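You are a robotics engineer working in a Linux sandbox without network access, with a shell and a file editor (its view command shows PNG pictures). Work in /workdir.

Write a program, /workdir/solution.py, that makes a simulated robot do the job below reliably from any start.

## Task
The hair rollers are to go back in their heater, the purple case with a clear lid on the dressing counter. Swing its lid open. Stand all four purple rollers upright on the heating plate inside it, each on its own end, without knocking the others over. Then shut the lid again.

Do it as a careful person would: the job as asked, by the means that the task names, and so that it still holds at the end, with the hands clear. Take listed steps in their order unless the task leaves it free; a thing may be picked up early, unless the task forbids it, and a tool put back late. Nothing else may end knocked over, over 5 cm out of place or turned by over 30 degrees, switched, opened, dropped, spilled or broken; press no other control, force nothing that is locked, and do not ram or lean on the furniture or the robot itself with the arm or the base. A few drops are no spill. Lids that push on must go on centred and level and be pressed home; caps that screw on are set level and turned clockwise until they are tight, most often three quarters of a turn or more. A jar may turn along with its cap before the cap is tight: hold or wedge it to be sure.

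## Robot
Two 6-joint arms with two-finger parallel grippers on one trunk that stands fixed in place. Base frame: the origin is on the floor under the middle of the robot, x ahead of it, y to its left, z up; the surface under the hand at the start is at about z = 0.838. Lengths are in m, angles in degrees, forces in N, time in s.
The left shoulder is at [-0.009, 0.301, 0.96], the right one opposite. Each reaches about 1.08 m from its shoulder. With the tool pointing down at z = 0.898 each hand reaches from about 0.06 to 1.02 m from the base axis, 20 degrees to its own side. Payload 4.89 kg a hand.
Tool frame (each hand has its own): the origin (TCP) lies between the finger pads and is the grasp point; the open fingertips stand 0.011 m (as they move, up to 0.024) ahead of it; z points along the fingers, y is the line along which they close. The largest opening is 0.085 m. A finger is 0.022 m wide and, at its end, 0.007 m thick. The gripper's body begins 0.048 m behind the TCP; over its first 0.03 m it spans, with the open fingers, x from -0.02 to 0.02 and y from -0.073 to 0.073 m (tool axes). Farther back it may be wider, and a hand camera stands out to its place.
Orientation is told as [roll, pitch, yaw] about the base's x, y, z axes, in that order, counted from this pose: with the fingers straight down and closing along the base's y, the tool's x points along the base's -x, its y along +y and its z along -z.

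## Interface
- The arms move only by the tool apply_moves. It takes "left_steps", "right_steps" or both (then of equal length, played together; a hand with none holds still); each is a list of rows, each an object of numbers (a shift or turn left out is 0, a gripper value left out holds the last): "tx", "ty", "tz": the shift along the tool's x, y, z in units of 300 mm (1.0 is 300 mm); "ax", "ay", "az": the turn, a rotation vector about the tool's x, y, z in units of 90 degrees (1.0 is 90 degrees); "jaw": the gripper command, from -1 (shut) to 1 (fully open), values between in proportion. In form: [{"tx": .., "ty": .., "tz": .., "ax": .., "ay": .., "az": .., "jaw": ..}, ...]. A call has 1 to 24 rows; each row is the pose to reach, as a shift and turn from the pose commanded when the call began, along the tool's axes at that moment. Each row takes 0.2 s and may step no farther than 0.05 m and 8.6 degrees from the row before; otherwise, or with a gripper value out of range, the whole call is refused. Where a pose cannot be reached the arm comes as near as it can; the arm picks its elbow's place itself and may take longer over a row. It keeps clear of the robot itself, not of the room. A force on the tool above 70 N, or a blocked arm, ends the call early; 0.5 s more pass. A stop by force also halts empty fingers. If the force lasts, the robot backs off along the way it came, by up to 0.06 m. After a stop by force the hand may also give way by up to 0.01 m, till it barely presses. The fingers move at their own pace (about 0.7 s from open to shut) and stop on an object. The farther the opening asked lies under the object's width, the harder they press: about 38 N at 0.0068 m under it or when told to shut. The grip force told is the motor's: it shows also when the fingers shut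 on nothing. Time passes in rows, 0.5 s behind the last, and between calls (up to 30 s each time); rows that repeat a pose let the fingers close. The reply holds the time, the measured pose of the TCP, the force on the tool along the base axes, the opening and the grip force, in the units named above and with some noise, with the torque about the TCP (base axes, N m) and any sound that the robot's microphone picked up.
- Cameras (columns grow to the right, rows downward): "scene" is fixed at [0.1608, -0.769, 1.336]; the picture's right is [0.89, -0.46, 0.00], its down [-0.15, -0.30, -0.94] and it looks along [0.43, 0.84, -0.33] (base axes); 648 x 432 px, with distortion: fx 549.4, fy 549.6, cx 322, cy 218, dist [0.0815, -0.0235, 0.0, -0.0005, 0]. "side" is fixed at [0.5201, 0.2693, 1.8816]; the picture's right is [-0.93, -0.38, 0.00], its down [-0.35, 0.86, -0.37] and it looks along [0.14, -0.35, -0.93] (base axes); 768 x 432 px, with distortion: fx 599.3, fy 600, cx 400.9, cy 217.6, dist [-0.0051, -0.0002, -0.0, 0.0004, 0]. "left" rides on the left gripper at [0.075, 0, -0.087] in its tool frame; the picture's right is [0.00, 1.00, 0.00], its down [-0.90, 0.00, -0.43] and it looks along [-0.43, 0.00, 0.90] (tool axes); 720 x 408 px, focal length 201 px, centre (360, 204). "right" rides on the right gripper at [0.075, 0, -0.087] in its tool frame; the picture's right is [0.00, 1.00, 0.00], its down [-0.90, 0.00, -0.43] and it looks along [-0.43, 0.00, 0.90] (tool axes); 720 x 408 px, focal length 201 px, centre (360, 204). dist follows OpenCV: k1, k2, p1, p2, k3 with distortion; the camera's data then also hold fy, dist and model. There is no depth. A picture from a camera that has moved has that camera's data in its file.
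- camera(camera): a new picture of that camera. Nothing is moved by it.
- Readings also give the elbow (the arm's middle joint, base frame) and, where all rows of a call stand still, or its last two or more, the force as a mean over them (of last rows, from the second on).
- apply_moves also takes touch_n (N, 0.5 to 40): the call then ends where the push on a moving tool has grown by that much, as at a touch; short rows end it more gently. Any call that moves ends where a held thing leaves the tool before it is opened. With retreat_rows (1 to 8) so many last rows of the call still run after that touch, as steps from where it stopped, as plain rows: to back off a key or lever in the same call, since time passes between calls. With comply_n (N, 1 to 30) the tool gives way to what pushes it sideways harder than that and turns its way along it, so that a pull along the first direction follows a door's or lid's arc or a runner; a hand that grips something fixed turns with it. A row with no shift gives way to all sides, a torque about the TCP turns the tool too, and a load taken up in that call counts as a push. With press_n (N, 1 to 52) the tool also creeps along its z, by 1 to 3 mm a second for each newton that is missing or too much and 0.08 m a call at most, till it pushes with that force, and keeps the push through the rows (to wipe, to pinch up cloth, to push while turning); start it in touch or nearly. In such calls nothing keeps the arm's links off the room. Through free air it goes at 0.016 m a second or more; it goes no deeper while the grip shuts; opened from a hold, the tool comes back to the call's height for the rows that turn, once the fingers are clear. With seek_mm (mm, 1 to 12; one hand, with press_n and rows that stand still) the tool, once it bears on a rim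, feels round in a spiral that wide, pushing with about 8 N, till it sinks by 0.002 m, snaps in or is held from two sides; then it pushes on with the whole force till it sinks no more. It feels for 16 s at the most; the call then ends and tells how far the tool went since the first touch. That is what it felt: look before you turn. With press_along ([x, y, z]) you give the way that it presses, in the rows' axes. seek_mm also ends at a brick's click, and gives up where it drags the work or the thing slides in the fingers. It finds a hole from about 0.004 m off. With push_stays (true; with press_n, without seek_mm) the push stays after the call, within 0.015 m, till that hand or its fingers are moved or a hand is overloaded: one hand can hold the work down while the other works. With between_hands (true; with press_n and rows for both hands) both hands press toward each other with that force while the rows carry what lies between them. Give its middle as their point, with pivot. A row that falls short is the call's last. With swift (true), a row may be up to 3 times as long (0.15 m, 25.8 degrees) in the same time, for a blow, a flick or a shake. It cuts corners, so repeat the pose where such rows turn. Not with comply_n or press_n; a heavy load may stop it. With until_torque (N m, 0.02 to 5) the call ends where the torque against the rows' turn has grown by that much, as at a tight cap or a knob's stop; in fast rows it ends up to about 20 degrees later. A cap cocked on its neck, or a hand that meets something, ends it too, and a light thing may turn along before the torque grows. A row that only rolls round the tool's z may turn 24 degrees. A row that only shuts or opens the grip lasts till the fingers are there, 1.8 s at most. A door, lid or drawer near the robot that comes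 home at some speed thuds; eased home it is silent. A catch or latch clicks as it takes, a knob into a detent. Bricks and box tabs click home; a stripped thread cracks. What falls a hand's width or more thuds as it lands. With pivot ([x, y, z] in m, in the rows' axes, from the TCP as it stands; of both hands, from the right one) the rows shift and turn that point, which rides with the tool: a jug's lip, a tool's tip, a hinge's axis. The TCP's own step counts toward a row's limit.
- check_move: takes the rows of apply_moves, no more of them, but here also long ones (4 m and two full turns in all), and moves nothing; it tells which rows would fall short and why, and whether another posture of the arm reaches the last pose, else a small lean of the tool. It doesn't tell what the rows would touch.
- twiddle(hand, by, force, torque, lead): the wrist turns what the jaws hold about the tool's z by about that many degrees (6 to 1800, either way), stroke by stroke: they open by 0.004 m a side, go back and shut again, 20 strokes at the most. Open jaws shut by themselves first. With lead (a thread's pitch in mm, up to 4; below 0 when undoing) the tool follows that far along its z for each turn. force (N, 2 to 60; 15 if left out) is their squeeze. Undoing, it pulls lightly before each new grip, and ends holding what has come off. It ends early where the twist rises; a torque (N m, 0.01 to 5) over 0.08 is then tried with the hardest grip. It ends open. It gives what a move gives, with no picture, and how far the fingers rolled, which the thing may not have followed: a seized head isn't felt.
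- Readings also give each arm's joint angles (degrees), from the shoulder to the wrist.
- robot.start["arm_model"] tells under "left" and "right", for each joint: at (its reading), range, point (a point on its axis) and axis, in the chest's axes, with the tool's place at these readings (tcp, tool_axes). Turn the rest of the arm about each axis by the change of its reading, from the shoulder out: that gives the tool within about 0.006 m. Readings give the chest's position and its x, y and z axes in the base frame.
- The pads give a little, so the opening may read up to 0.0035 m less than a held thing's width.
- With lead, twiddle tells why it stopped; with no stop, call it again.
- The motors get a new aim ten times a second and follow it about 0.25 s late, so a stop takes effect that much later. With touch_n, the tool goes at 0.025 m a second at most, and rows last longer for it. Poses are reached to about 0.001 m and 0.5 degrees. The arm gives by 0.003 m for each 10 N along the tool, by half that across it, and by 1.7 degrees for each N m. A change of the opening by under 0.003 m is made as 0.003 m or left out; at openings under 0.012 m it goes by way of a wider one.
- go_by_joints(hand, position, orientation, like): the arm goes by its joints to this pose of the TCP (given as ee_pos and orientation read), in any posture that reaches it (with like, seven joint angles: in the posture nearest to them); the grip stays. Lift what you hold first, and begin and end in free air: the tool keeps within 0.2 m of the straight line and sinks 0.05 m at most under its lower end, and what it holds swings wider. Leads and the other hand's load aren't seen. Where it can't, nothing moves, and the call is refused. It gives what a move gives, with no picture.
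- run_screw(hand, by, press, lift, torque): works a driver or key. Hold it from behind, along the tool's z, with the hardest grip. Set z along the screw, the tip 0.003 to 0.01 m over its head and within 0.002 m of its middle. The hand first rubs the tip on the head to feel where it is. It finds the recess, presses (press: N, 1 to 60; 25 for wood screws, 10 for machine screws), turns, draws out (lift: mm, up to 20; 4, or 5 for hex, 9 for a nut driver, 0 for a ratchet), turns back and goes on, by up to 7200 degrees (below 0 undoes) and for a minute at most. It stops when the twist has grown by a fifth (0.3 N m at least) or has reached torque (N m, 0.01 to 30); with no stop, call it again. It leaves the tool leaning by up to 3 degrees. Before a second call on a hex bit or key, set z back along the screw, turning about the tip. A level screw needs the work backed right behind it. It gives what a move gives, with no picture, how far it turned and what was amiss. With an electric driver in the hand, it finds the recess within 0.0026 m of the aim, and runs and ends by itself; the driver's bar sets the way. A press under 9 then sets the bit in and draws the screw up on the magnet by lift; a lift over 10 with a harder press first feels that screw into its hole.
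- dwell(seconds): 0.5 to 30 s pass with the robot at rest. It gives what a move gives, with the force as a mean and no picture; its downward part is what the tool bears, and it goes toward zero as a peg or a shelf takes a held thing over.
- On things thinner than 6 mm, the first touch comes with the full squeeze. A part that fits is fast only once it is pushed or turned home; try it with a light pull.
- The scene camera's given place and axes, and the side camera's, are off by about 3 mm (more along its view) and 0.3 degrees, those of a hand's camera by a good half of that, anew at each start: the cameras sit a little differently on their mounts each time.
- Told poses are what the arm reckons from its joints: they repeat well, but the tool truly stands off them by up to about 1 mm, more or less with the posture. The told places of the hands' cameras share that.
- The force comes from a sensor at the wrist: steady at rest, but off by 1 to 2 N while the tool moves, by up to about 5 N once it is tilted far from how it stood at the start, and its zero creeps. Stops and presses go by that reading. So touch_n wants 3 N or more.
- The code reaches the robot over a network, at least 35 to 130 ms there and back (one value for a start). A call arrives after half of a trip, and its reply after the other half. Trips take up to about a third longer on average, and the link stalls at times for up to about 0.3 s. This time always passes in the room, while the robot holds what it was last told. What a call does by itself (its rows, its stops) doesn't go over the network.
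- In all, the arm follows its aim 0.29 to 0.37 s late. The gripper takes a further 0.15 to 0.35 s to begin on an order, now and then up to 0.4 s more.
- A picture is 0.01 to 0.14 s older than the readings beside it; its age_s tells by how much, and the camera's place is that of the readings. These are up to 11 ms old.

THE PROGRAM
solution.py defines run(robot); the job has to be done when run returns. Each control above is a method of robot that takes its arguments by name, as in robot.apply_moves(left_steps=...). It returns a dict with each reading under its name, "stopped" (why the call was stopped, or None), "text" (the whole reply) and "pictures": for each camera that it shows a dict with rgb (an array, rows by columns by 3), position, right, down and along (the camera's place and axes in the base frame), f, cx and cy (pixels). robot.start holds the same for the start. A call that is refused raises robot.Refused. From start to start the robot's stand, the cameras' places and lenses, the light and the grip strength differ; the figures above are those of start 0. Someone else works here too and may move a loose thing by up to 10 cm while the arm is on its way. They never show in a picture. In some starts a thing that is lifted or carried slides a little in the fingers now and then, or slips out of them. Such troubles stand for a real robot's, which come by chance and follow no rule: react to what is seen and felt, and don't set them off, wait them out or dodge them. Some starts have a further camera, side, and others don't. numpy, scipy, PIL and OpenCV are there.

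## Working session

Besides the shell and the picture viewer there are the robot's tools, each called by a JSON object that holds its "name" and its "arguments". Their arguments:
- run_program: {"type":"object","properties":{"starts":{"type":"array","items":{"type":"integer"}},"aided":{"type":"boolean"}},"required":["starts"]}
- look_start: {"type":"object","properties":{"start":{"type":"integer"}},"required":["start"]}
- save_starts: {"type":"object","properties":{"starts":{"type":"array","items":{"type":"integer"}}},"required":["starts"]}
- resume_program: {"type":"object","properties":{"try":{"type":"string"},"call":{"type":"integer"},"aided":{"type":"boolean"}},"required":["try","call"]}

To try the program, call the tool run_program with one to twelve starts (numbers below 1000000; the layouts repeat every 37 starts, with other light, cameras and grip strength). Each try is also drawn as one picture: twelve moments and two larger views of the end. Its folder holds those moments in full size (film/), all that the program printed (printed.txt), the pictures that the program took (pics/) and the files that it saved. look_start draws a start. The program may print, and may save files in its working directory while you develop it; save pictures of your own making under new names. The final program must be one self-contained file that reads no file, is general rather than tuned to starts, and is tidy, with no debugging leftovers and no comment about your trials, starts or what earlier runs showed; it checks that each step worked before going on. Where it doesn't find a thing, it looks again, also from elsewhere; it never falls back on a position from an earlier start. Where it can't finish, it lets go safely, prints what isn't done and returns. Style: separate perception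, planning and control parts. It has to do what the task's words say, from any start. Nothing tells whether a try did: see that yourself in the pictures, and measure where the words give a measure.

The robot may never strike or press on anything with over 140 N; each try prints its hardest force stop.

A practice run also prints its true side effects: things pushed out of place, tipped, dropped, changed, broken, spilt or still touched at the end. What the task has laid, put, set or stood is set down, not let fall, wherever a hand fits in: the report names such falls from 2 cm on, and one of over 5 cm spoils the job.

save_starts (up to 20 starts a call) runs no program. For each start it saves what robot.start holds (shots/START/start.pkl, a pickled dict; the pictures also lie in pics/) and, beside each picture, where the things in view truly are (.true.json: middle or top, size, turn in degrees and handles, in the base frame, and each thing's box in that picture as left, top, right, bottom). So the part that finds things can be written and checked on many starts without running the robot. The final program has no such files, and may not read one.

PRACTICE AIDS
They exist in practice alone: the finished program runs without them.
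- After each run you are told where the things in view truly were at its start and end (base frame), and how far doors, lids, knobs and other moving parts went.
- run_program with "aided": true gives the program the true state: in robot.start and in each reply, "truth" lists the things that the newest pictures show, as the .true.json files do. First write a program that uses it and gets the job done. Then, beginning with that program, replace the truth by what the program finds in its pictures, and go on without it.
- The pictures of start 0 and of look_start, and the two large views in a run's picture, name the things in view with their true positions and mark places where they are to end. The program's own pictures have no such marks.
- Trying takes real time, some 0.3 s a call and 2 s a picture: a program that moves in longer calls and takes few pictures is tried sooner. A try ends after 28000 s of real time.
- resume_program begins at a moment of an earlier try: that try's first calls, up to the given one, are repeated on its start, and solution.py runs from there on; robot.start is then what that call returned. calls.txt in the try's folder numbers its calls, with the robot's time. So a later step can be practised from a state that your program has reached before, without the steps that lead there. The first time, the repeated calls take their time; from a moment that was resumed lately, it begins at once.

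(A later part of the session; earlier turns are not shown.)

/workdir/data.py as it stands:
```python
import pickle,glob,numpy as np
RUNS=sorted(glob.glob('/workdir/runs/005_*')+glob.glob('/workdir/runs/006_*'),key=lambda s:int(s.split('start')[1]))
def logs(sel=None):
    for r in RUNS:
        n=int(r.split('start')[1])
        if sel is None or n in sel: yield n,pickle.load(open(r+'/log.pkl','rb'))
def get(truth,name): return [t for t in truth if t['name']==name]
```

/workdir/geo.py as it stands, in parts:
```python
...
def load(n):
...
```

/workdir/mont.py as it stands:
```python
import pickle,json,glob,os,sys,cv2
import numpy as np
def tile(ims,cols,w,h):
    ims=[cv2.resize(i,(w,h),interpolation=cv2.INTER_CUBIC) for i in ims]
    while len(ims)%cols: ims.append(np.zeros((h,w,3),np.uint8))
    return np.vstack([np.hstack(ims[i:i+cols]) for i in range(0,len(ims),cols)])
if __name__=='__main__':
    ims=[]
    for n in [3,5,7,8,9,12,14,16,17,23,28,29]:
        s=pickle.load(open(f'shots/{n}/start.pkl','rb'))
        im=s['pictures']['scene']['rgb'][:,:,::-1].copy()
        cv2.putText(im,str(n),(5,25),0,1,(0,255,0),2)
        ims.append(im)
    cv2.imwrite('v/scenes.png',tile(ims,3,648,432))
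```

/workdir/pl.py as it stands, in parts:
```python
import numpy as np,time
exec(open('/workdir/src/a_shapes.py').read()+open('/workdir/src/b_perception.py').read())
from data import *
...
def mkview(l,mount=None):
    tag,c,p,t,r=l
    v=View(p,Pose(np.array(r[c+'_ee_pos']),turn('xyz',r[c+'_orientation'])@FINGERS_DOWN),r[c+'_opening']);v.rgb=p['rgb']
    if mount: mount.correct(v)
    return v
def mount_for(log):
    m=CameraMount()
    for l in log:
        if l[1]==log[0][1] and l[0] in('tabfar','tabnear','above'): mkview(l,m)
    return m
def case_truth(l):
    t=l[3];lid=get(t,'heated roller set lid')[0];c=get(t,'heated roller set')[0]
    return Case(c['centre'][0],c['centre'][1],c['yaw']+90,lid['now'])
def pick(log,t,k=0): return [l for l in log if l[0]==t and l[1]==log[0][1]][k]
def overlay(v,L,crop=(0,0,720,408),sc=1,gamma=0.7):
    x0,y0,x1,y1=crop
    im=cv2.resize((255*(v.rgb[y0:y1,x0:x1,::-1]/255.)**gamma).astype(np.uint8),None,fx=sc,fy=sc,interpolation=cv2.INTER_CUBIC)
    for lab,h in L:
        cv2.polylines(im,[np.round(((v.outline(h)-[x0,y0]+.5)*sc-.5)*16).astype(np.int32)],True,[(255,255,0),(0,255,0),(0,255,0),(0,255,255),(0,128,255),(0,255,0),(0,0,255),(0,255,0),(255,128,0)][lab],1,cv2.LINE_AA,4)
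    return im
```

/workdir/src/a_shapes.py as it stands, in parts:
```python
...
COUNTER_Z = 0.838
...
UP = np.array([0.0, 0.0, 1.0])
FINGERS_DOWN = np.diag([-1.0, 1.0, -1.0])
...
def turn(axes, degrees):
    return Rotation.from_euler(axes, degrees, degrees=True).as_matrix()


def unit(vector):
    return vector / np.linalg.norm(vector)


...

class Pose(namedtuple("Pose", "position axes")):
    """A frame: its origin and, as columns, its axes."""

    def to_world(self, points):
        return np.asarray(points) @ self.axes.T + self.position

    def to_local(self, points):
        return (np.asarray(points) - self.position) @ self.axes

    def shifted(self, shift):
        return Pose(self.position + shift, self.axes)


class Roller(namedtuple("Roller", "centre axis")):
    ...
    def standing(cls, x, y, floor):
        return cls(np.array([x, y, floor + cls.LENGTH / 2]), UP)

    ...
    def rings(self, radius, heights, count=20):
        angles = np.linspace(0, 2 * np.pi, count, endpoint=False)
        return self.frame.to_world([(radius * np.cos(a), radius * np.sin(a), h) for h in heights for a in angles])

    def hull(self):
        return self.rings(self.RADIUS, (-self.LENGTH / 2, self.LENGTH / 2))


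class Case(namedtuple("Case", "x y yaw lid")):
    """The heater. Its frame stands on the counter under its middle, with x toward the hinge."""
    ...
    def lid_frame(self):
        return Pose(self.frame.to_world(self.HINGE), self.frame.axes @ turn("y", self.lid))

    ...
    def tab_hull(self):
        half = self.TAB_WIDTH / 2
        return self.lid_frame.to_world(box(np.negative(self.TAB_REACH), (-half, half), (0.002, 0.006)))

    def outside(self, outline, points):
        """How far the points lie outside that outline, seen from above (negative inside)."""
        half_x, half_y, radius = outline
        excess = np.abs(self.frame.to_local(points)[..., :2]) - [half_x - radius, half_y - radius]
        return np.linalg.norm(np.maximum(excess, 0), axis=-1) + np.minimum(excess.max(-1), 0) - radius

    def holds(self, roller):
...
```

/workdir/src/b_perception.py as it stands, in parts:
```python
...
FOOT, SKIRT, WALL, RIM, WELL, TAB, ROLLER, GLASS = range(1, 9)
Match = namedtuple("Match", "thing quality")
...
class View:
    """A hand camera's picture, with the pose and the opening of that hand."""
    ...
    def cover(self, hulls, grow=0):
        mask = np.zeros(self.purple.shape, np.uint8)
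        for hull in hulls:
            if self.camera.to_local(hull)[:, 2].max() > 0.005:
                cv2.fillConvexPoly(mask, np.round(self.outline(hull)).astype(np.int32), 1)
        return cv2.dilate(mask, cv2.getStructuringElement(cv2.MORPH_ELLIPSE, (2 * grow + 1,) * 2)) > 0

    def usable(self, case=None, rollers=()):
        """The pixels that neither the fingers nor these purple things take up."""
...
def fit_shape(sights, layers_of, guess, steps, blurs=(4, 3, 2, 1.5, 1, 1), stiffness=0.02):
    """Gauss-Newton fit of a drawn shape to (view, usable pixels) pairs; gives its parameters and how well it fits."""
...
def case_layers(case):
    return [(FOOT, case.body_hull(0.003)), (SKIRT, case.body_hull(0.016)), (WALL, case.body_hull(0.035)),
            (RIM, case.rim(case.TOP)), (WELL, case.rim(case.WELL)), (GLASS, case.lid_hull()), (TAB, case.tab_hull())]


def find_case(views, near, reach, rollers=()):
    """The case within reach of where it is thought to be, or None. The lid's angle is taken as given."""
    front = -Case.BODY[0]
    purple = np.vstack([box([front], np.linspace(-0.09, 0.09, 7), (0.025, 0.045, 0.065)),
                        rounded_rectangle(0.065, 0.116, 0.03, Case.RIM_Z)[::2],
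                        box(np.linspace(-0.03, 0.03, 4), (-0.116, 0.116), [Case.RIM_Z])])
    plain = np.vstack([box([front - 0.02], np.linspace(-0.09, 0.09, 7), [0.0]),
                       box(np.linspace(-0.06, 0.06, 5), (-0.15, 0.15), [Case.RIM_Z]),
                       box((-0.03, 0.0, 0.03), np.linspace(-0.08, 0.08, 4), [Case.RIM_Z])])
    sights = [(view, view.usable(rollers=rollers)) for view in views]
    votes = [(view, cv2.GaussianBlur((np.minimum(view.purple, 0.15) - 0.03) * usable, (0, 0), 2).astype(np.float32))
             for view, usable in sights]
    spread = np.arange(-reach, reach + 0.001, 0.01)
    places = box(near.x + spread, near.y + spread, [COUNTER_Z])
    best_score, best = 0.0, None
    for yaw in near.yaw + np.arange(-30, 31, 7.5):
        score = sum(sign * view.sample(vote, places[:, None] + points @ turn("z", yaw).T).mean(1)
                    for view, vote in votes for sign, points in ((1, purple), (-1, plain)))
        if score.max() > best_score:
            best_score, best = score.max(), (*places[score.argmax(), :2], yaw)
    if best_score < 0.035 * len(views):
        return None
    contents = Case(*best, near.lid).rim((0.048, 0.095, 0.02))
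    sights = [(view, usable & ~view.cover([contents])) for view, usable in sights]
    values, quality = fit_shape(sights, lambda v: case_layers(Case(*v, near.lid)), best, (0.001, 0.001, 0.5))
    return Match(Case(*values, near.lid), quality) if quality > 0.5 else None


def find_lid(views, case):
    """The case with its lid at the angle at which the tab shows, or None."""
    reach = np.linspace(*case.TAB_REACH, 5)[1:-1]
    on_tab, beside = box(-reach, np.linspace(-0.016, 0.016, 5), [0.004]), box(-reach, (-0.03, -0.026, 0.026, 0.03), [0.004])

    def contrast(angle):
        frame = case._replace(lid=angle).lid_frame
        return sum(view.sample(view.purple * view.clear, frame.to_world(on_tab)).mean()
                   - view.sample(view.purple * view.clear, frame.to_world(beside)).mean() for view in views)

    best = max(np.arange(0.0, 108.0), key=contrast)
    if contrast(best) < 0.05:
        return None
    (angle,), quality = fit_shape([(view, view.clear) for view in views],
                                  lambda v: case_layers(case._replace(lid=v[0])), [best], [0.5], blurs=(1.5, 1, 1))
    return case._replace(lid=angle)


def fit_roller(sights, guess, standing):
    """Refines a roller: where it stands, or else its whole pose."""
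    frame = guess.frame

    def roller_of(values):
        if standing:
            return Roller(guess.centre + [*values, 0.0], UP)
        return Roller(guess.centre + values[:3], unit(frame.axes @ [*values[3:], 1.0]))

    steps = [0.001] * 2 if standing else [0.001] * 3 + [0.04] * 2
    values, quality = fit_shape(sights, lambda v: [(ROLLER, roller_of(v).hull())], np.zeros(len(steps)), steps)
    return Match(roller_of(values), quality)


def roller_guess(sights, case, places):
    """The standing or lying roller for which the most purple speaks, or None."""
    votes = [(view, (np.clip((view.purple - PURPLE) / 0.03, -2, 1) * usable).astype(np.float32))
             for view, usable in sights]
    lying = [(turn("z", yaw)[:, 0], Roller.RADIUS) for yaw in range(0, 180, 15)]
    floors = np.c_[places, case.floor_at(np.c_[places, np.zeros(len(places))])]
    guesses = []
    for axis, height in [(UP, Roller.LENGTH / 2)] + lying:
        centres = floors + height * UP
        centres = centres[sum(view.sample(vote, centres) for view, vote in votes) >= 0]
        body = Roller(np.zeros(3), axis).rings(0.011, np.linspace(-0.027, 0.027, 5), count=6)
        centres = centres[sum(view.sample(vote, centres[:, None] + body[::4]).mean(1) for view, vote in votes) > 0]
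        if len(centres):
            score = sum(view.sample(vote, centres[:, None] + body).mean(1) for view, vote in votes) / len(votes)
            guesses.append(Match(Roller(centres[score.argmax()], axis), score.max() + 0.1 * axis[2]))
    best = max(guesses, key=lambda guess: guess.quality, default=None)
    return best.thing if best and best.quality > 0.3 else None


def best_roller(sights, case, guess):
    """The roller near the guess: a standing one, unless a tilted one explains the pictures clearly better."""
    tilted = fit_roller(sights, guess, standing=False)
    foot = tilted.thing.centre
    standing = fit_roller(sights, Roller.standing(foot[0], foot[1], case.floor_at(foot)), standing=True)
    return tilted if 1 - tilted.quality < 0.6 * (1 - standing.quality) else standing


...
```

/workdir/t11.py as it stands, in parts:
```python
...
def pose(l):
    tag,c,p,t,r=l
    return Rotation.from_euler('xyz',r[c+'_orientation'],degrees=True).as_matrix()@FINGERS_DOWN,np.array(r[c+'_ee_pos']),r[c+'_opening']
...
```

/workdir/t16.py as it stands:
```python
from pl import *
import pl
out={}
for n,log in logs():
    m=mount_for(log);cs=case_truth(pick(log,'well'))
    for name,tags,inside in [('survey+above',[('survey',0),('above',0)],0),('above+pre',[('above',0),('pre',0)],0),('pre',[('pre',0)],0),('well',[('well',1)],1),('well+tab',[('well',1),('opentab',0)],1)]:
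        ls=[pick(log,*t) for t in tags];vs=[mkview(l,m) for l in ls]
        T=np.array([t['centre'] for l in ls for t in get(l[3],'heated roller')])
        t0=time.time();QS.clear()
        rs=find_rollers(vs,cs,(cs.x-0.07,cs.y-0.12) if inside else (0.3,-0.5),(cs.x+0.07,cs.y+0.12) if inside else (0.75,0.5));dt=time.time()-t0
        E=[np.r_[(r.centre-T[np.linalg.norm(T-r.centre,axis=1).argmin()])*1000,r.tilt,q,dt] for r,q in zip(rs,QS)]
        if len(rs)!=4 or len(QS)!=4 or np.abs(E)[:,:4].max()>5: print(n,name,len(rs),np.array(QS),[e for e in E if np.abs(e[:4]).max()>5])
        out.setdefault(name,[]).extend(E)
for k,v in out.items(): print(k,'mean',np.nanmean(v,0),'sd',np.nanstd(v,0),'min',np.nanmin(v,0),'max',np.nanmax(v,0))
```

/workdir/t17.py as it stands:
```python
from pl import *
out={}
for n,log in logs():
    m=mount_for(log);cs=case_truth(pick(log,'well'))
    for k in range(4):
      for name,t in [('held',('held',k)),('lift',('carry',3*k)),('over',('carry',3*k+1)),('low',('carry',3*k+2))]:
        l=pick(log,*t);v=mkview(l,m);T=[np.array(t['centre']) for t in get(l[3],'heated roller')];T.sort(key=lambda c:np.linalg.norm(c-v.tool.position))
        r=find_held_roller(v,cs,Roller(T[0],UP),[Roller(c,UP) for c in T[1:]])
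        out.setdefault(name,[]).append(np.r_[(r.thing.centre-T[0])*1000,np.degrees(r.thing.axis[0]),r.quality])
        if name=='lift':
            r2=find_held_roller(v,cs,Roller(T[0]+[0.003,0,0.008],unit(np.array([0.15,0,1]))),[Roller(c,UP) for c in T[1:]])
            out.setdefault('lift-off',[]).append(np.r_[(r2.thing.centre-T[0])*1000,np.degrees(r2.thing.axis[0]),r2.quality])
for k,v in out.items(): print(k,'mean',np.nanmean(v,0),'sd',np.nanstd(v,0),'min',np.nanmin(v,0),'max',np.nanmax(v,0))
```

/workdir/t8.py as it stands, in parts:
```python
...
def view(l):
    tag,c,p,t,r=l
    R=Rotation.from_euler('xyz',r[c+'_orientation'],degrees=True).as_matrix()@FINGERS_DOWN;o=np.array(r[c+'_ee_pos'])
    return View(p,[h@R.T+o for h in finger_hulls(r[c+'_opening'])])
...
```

```bash
cd /workdir; cat > t20.py <<'E'
from pl import *
ims=[]
for n,log in logs():
    m=mount_for(log);row=[]
    for tags in [[('tabnear',-1)],[('end',0)],[('tabfar',0)],[('shut3',0)]]:
        ls=[pick(log,*t) for t in tags];vs=[mkview(l,m) for l in ls];tr=case_truth(ls[0])
        r=find_lid(vs,tr);row.append((tr.lid,round(float(r.lid),1) if r else None))
    print(n,row)
    if n in(12,13):
        for t in [('tabnear',-1),('end',0)]:
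            l=pick(log,*t);v=mkview(l,m);tr=case_truth(l)
            ims.append(overlay(v,[],(220,135,520,285),3));v.rgb=cv2.applyColorMap((v.purple*v.clear*1100).astype(np.uint8),cv2.COLORMAP_TURBO)[:,:,::-1]
            ims.append(overlay(v,case_layers(tr)[-2:],(220,135,520,285),3,1))
cv2.imwrite('v/c.png',tile(ims,2,750,375))
E
python3 t20.py
```

```text
1 [(0.1, 1.5), (0.1, 3.1), (-0.0, 0.6), (0.3, 1.4)]
2 [(0.2, 1.5), (0.2, 2.7), (-0.0, 0.5), (-0.0, 1.4)]
3 [(0.0, 1.5), (0.0, 0.1), (-0.0, 0.2), (-0.0, 1.5)]
4 [(0.3, 1.9), (0.3, 2.5), (-0.0, 0.6), (-0.0, 1.2)]
6 [(-0.0, 1.5), (-0.0, 2.6), (-0.0, 0.6), (3.4, 1.6)]
7 [(-0.0, 1.5), (-0.0, 1.7), (-0.0, 0.9), (3.1, 2.0)]
8 [(-0.0, 1.4), (-0.0, 2.3), (-0.0, 0.4), (3.7, 1.0)]
9 [(-0.0, 1.4), (-0.0, 2.4), (-0.0, -0.0), (3.1, 1.7)]
10 [(-0.0, 1.4), (-0.0, 2.6), (-0.0, 0.5), (3.7, 1.3)]
11 [(-0.0, 1.6), (-0.0, 3.9), (-0.0, 1.1), (3.4, 1.9)]
12 [(-0.0, 1.4), (-0.0, 2.0), (-0.0, 0.5), (3.3, 1.6)]
13 [(3.4, 3.4), (3.4, 4.4), (-0.0, 0.1), (3.7, 0.9)]
```

View /workdir/v/c.png

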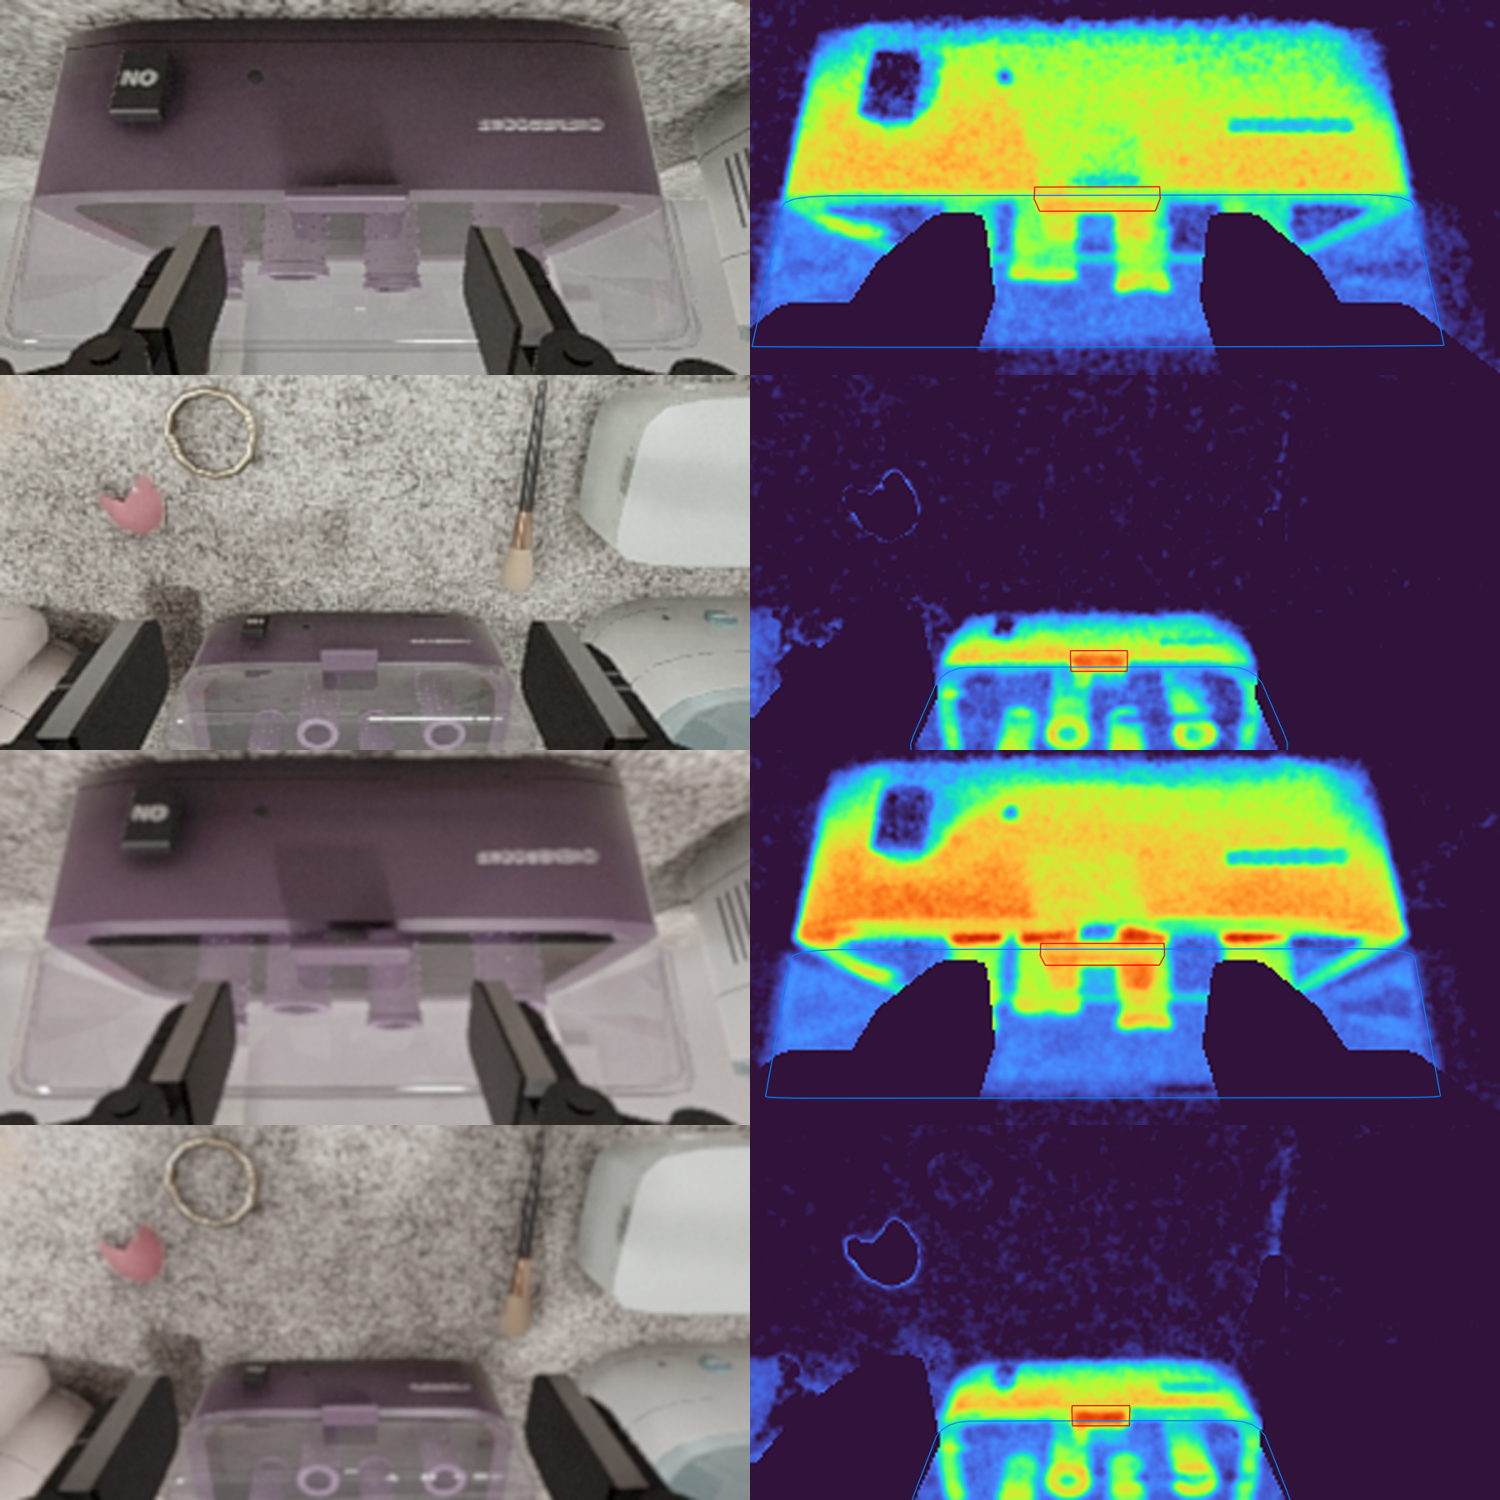

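```bash
cd /workdir; python3 - <<'E'
s=open('src/a_shapes.py').read()
s=s.replace('''    def hull(self):
        return self.rings(self.RADIUS, (-self.LENGTH / 2, self.LENGTH / 2))
''','''    def hull(self, radius=RADIUS):
        return self.rings(radius, (-self.LENGTH / 2, self.LENGTH / 2))

    def distance(self, points):
        local = self.frame.to_local(points)
        return slab_distance(np.hypot(local[..., 0], local[..., 1]) - self.RADIUS, np.abs(local[..., 2]) - self.LENGTH / 2)
''')
s=s.replace('''class Pose(''','''def slab_distance(*excesses):
    """Signed distance to a solid, from how far points lie beyond each of its mutually square bounds."""
    excesses = np.array(excesses)
    return np.linalg.norm(np.maximum(excesses, 0), axis=0) + np.minimum(excesses.max(0), 0)


class Pose(''')
s=s.replace('''        excess = np.abs(self.frame.to_local(points)[..., :2]) - [half_x - radius, half_y - radius]
        return np.linalg.norm(np.maximum(excess, 0), axis=-1) + np.minimum(excess.max(-1), 0) - radius
''','''        local = np.abs(self.frame.to_local(points))
        return slab_distance(local[..., 0] - half_x + radius, local[..., 1] - half_y + radius) - radius

    def distance(self, points):
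        """From the points to the walls, the plate, or the lid's shell."""
        height, beyond = points[..., 2] - COUNTER_Z, self.outside(self.BODY, points)
        walls = slab_distance(np.maximum(beyond, -self.outside(self.WELL, points)), height - self.RIM_Z)
        shut = self.frame.to_world(self.lid_frame.to_local(points) + self.HINGE)
        rise, beside = shut[..., 2] - COUNTER_Z - self.RIM_Z, self.outside(self.BODY, shut)
        skirt = slab_distance(np.abs(beside), np.abs(rise - self.LID_HEIGHT / 2) - self.LID_HEIGHT / 2)
        top = slab_distance(beside, np.abs(rise - self.LID_HEIGHT))
        return np.min([walls, slab_distance(beyond, height - self.PLATE_Z), skirt, top], axis=0)
''')
open('src/a_shapes.py','w').write(s)

s=open('src/b_perception.py').read()
a=s.index("def fit_roller");b=s.index("def roller_guess")
s=s[:a]+'''def fit_roller(sights, guess, standing):
    """Refines a roller: where it stands, or else its whole pose. Its pins make its outline's width vary."""
    frame = guess.frame

    def roller_of(values):
        if standing:
            return Roller(guess.centre + [*values[1:], 0.0], UP)
        return Roller(guess.centre + values[1:4], unit(frame.axes @ [*values[4:], 1.0]))

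    steps = [0.0004] + ([0.001] * 2 if standing else [0.001] * 3 + [0.04] * 2)
    values, quality = fit_shape(sights, lambda v: [(ROLLER, roller_of(v).hull(0.014 + np.clip(v[0], -0.002, 0.002)))],
                                np.zeros(len(steps)), steps)
    return Match(roller_of(values), quality)


'''+s[b:]
s=s.replace('''    return tilted if 1 - tilted.quality < 0.6 * (1 - standing.quality) else standing''','''    differs = tilted.thing.tilt > 12 or abs(foot[2] - standing.thing.centre[2]) > 0.01
    return tilted if differs and 1 - tilted.quality < 0.7 * (1 - standing.quality) else standing''')
s=s.replace("[(ROLLER, roller_of(v).hull())],\n                                np.zeros(3)","[(ROLLER, roller_of(v).hull(0.0134))],\n                                np.zeros(3)")
s=s.replace('''    (angle,), quality = fit_shape([(view, view.clear) for view in views],
                                  lambda v: case_layers(case._replace(lid=v[0])), [best], [0.5], blurs=(1.5, 1, 1))
    return case._replace(lid=angle)
''','''    sideways = case.frame.axes[:, 1]

    def case_of(values):
        return Case(case.x + values[1] * sideways[0], case.y + values[1] * sideways[1], case.yaw, values[0])

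    sights = [(view, view.usable(rollers=rollers) & view.cover([case_of([best, 0]).tab_hull()], grow=10)) for view in views]
    values, _ = fit_shape(sights, lambda v: case_layers(case_of(v)), [best, 0], [0.5, 0.001], blurs=(2, 1.5, 1, 1))
    return case_of(values)
''').replace("def find_lid(views, case):","def find_lid(views, case, rollers=()):")
open('src/b_perception.py','w').write(s)
E
python3 t16.py; python3 t17.py;python3 t12.py 2>/dev/null | grep "^L-"
```

```text
survey+above mean [ 0.06 -0.52  0.    0.    0.95  1.19] sd [0.6  0.69 0.   0.   0.02 0.14] min [-0.95 -2.16  0.    0.    0.9   0.92] max [1.37 0.67 0.   0.   0.98 1.36]
above+pre mean [-0.11 -0.4   0.    0.    0.95  1.74] sd [0.63 0.82 0.   0.   0.03 0.17] min [-1.28 -2.8   0.    0.    0.89  1.43] max [1.17 1.61 0.   0.   0.98 2.  ]
pre mean [-0.12 -0.36  0.    0.    0.94  1.3 ] sd [0.69 0.87 0.   0.   0.04 0.18] min [-1.62 -3.02  0.    0.    0.85  0.98] max [1.15 1.98 0.   0.   0.98 1.62]
well mean [ 0.65 -0.63  0.    0.    0.94  0.32] sd [0.85 1.02 0.   0.   0.04 0.03] min [-1.57 -2.62  0.    0.    0.84  0.27] max [2.79 1.24 0.   0.   0.98 0.36]
well+tab mean [ 0.84 -0.52  0.    0.    0.93  0.54] sd [0.53 1.01 0.   0.   0.04 0.05] min [-0.09 -2.6   0.    0.    0.86  0.46] max [2.74 1.21 0.   0.   0.98 0.65]
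held mean [ 0.6   0.   -0.38  4.13  0.88] sd [1.   0.   0.79 1.95 0.05] min [-0.85 -0.01 -2.42 -0.74  0.73] max [2.77 0.01 1.6  7.99 0.96]
lift mean [ 0.79  0.   -0.73  4.59  0.94] sd [0.92 0.   0.98 2.09 0.04] min [-0.53 -0.01 -3.69  0.15  0.83] max [ 2.95  0.01  1.59 10.06  0.99]
lift-off mean [ 1.43 -0.    0.53  9.42  0.94] sd [1.89 0.02 2.46 1.54 0.04] min [-4.31 -0.04 -2.69  5.28  0.82] max [ 3.64  0.03  8.19 13.8   0.98]
over mean [-2.17 -0.    0.48  3.61  0.77] sd [1.73 0.01 0.8  3.28 0.04] min [-5.29 -0.03 -0.91 -1.55  0.69] max [ 1.49  0.04  2.68 12.48  0.84]
low mean [-2.37 -0.    0.54  3.64  0.71] sd [2.18 0.01 0.82 2.98 0.07] min [-6.16 -0.02 -1.04 -1.33  0.57] max [2.64 0.02 2.74 9.83 0.82]
L-top mean [0.07] sd [0.59] min [-0.72] max [1.47] nan 0
L-open mean [1.33] sd [1.91] min [-2.22] max [5.47] nan 0
L-opentab mean [1.22] sd [2.22] min [-2.34] max [6.4] nan 0
L-end mean [1.65] sd [0.58] min [0.61] max [2.36] nan 0
```

```bash
cd /workdir; cat > t21.py <<'E'
from pl import *
import geo
for n in range(37):
    s=geo.load(n);vs=[]
    for c in('left','right'):
        vs.append(View(s['pictures'][c],Pose(np.array(s[c+'_ee_pos']),turn('xyz',s[c+'_orientation'])@FINGERS_DOWN),s[c+'_opening']))
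    t0=time.time();r=find_case(vs,Case(0.75,0,0,0),0.4)
    print(n,(np.r_[(np.array(r.thing[:2])-s['plate'][:2])*1000,r.thing.yaw,r.quality] if r else None),round(time.time()-t0,1),end='; ')
E
python3 t21.py
```

```text
0 [ 2.66 -3.26  0.7   0.96] 1.0; 1 [1.92 0.18 1.57 0.95] 1.1; 2 None 1.2; 3 None 1.2; 4 [ 2.21 -2.23  1.03  0.96] 1.3; 5 None 1.2; 6 [ 2.36 -2.08  0.61  0.96] 1.1; 7 [6.38 1.66 0.9  0.95] 1.0; 8 [ 1.9  -1.59  0.35  0.96] 1.1; 9 [ 1.57 -2.6   0.57  0.93] 1.2; 10 None 1.1; 11 [1.56 1.17 0.48 0.95] 0.8; 12 [ 1.51 -1.85 -0.08  0.95] 0.9; 13 None 0.9; 14 [ 2.44 -0.95  0.1   0.95] 0.9; 15 None 1.2; 16 None 1.1; 17 [ 3.04 -3.04  0.66  0.96] 1.1; 18 None 1.3; 19 None 1.1; 20 [ 1.55 -0.02 -0.39  0.96] 1.0; 21 None 1.1; 22 [4.29 1.54 0.89 0.96] 1.0; 23 [-1.24 -2.43  1.14  0.91] 1.1; 24 None 1.3; 25 [2.35 0.13 1.22 0.95] 1.1; 26 None 1.2; 27 [ 1.51 -0.72  0.86  0.94] 1.2; 28 [ 1.12 -1.76  0.47  0.97] 1.0; 29 [-0.1  -0.31  0.38  0.95] 1.1; 30 [ 0.4  -1.06  0.83  0.95] 1.0; 31 [ 0.56 -1.13 -0.04  0.96] 0.9; 32 [ 0.02 -2.44 -0.21  0.95] 1.1; 33 None 1.2; 34 None 1.1; 35 [-1.41  0.31  1.27  0.9 ] 1.0; 36 None 1.2; 
```

```bash
cd /workdir; python3 - <<'E'
s=open('src/b_perception.py').read()
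s=s.replace('''def find_case(''','''def roller_layers(roller, core):
    """The pins make the core look thinner or thicker with the background; the ends are a little wider."""
    end, flange = roller.LENGTH / 2, max(core, 0.0143)
    return [(ROLLER, roller.hull(core))] + [(ROLLER, roller.rings(flange, (side * end, side * (end - 0.003))))
                                            for side in (1, -1)]


def find_case(''')
s=s.replace("lambda v: [(ROLLER, roller_of(v).hull(0.014 + np.clip(v[0], -0.002, 0.002)))]","lambda v: roller_layers(roller_of(v), 0.014 + np.clip(v[0], -0.002, 0.002))")
s=s.replace(" Its pins make its outline's width vary.","")
s=s.replace("lambda v: [(ROLLER, roller_of(v).hull(0.0134))]","lambda v: roller_layers(roller_of(v), 0.0131)")
s=s.replace("if best_score < 0.035 * len(views):","if best_score < 0.03:")
open('src/b_perception.py','w').write(s)
s=open('src/a_shapes.py').read()
s=s.replace('''        angles = np.linspace(0, 2 * np.pi, count, endpoint=False)
        return self.frame.to_world([(radius * np.cos(a), radius * np.sin(a), h) for h in heights for a in angles])''','''        angles, heights = (grid.ravel() for grid in np.meshgrid(np.arange(count) * 2 * np.pi / count, heights))
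        return self.frame.to_world(np.c_[radius * np.cos(angles), radius * np.sin(angles), heights])''')
open('src/a_shapes.py','w').write(s)
E
python3 t17.py; python3 t21.py
```

```text
held mean [ 0.65  0.   -0.79  0.68  0.89] sd [1.7  0.   0.9  3.18 0.05] min [-1.66 -0.01 -2.69 -5.23  0.73] max [4.25 0.01 1.2  7.95 0.97]
lift mean [ 0.91  0.   -1.01  1.42  0.95] sd [1.18 0.01 1.08 2.18 0.04] min [-1.18 -0.01 -4.12 -1.75  0.84] max [3.94 0.03 1.19 8.3  0.99]
lift-off mean [ 1.79 -0.    0.28  6.76  0.94] sd [2.01 0.02 2.65 1.73 0.04] min [-3.44 -0.06 -3.37  2.79  0.83] max [ 4.71  0.03  7.86 11.65  0.99]
over mean [-2.14 -0.    0.08  0.08  0.78] sd [2.07 0.01 0.9  3.81 0.04] min [-4.7  -0.03 -1.7  -3.89  0.7 ] max [3.05 0.04 2.36 9.88 0.85]
low mean [-1.9  -0.    0.    0.68  0.72] sd [2.78 0.01 1.02 4.05 0.07] min [-6.67 -0.02 -1.86 -5.13  0.57] max [ 4.68  0.03  2.31 10.37  0.83]
0 [ 2.66 -3.26  0.7   0.96] 1.2; 1 [1.92 0.18 1.57 0.95] 1.3; 2 None 0.9; 3 None 1.0; 4 [ 2.21 -2.23  1.03  0.96] 1.0; 5 None 1.0; 6 [ 2.36 -2.08  0.61  0.96] 1.2; 7 [6.38 1.66 0.9  0.95] 1.1; 8 [ 1.9  -1.59  0.35  0.96] 1.2; 9 [ 1.57 -2.6   0.57  0.93] 1.0; 10 None 1.1; 11 [1.56 1.17 0.48 0.95] 0.9; 12 [ 1.51 -1.85 -0.08  0.95] 0.8; 13 None 0.8; 14 [ 2.44 -0.95  0.1   0.95] 0.8; 15 None 1.2; 16 None 1.1; 17 [ 3.04 -3.04  0.66  0.96] 1.0; 18 None 1.1; 19 None 1.0; 20 [ 1.55 -0.02 -0.39  0.96] 1.0; 21 None 1.0; 22 [4.29 1.54 0.89 0.96] 1.0; 23 [-1.24 -2.43  1.14  0.91] 1.0; 24 None 1.1; 25 [2.35 0.13 1.22 0.95] 1.0; 26 None 1.1; 27 [ 1.51 -0.72  0.86  0.94] 1.0; 28 [ 1.12 -1.76  0.47  0.97] 1.0; 29 [-0.1  -0.31  0.38  0.95] 1.0; 30 [ 0.4  -1.06  0.83  0.95] 1.0; 31 [ 0.56 -1.13 -0.04  0.96] 1.1; 32 [ 0.02 -2.44 -0.21  0.95] 1.0; 33 None 1.0; 34 None 1.1; 35 [-1.41  0.31  1.27  0.9 ] 0.9; 36 None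 1.0; 
```

```bash
cd /workdir; cat > t22.py <<'E'
from pl import *
import geo,pl
ims=[]
orig=fit_shape
for n in [2,3,5,10]:
    s=geo.load(n);vs=[]
    for c in('left','right'):
        vs.append(View(s['pictures'][c],Pose(np.array(s[c+'_ee_pos']),turn('xyz',s[c+'_orientation'])@FINGERS_DOWN),s[c+'_opening']));vs[-1].rgb=s['pictures'][c]['rgb']
    got=[]
    def spy(*a,**k):
        r=orig(*a,**k);got.append((a[2],r));return r
    pl.fit_shape=spy
    r=find_case(vs,Case(0.75,0,0,0),0.4);print(n,s['plate'],got)
    for v in vs:
        v.rgb=v.rgb.copy();v.rgb[...,0]=np.where(v.purple>0.04,np.clip(v.purple*1100+100,0,255),v.rgb[...,0]);v.rgb[...,1:][v.purple>0.04]=0
        ims.append(overlay(v,case_layers(Case(*got[0][1][0],0))[:1] if got else []))
cv2.imwrite('v/c.png',tile(ims,2,720,408))
E
python3 t22.py
```

```text
2 [ 0.85 -0.02  0.87] [((np.float64(0.5800000000000002), np.float64(0.03000000000000036), np.float64(0.0)), (array([ 0.57,  0.04, -2.03]), np.float32(0.31824446)))]
3 [ 0.8  -0.02  0.87] [((np.float64(0.5300000000000001), np.float64(0.03000000000000036), np.float64(0.0)), (array([0.53, 0.03, 0.48]), np.float32(0.32995403)))]
5 [0.85 0.03 0.87] [((np.float64(0.5800000000000002), np.float64(0.0800000000000004), np.float64(0.0)), (array([ 0.57,  0.08, -0.84]), np.float32(0.29586643)))]
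10 [ 0.85 -0.02  0.87] [((np.float64(0.5800000000000002), np.float64(0.03000000000000036), np.float64(0.0)), (array([ 0.57,  0.03, -0.18]), np.float32(0.354603)))]
```

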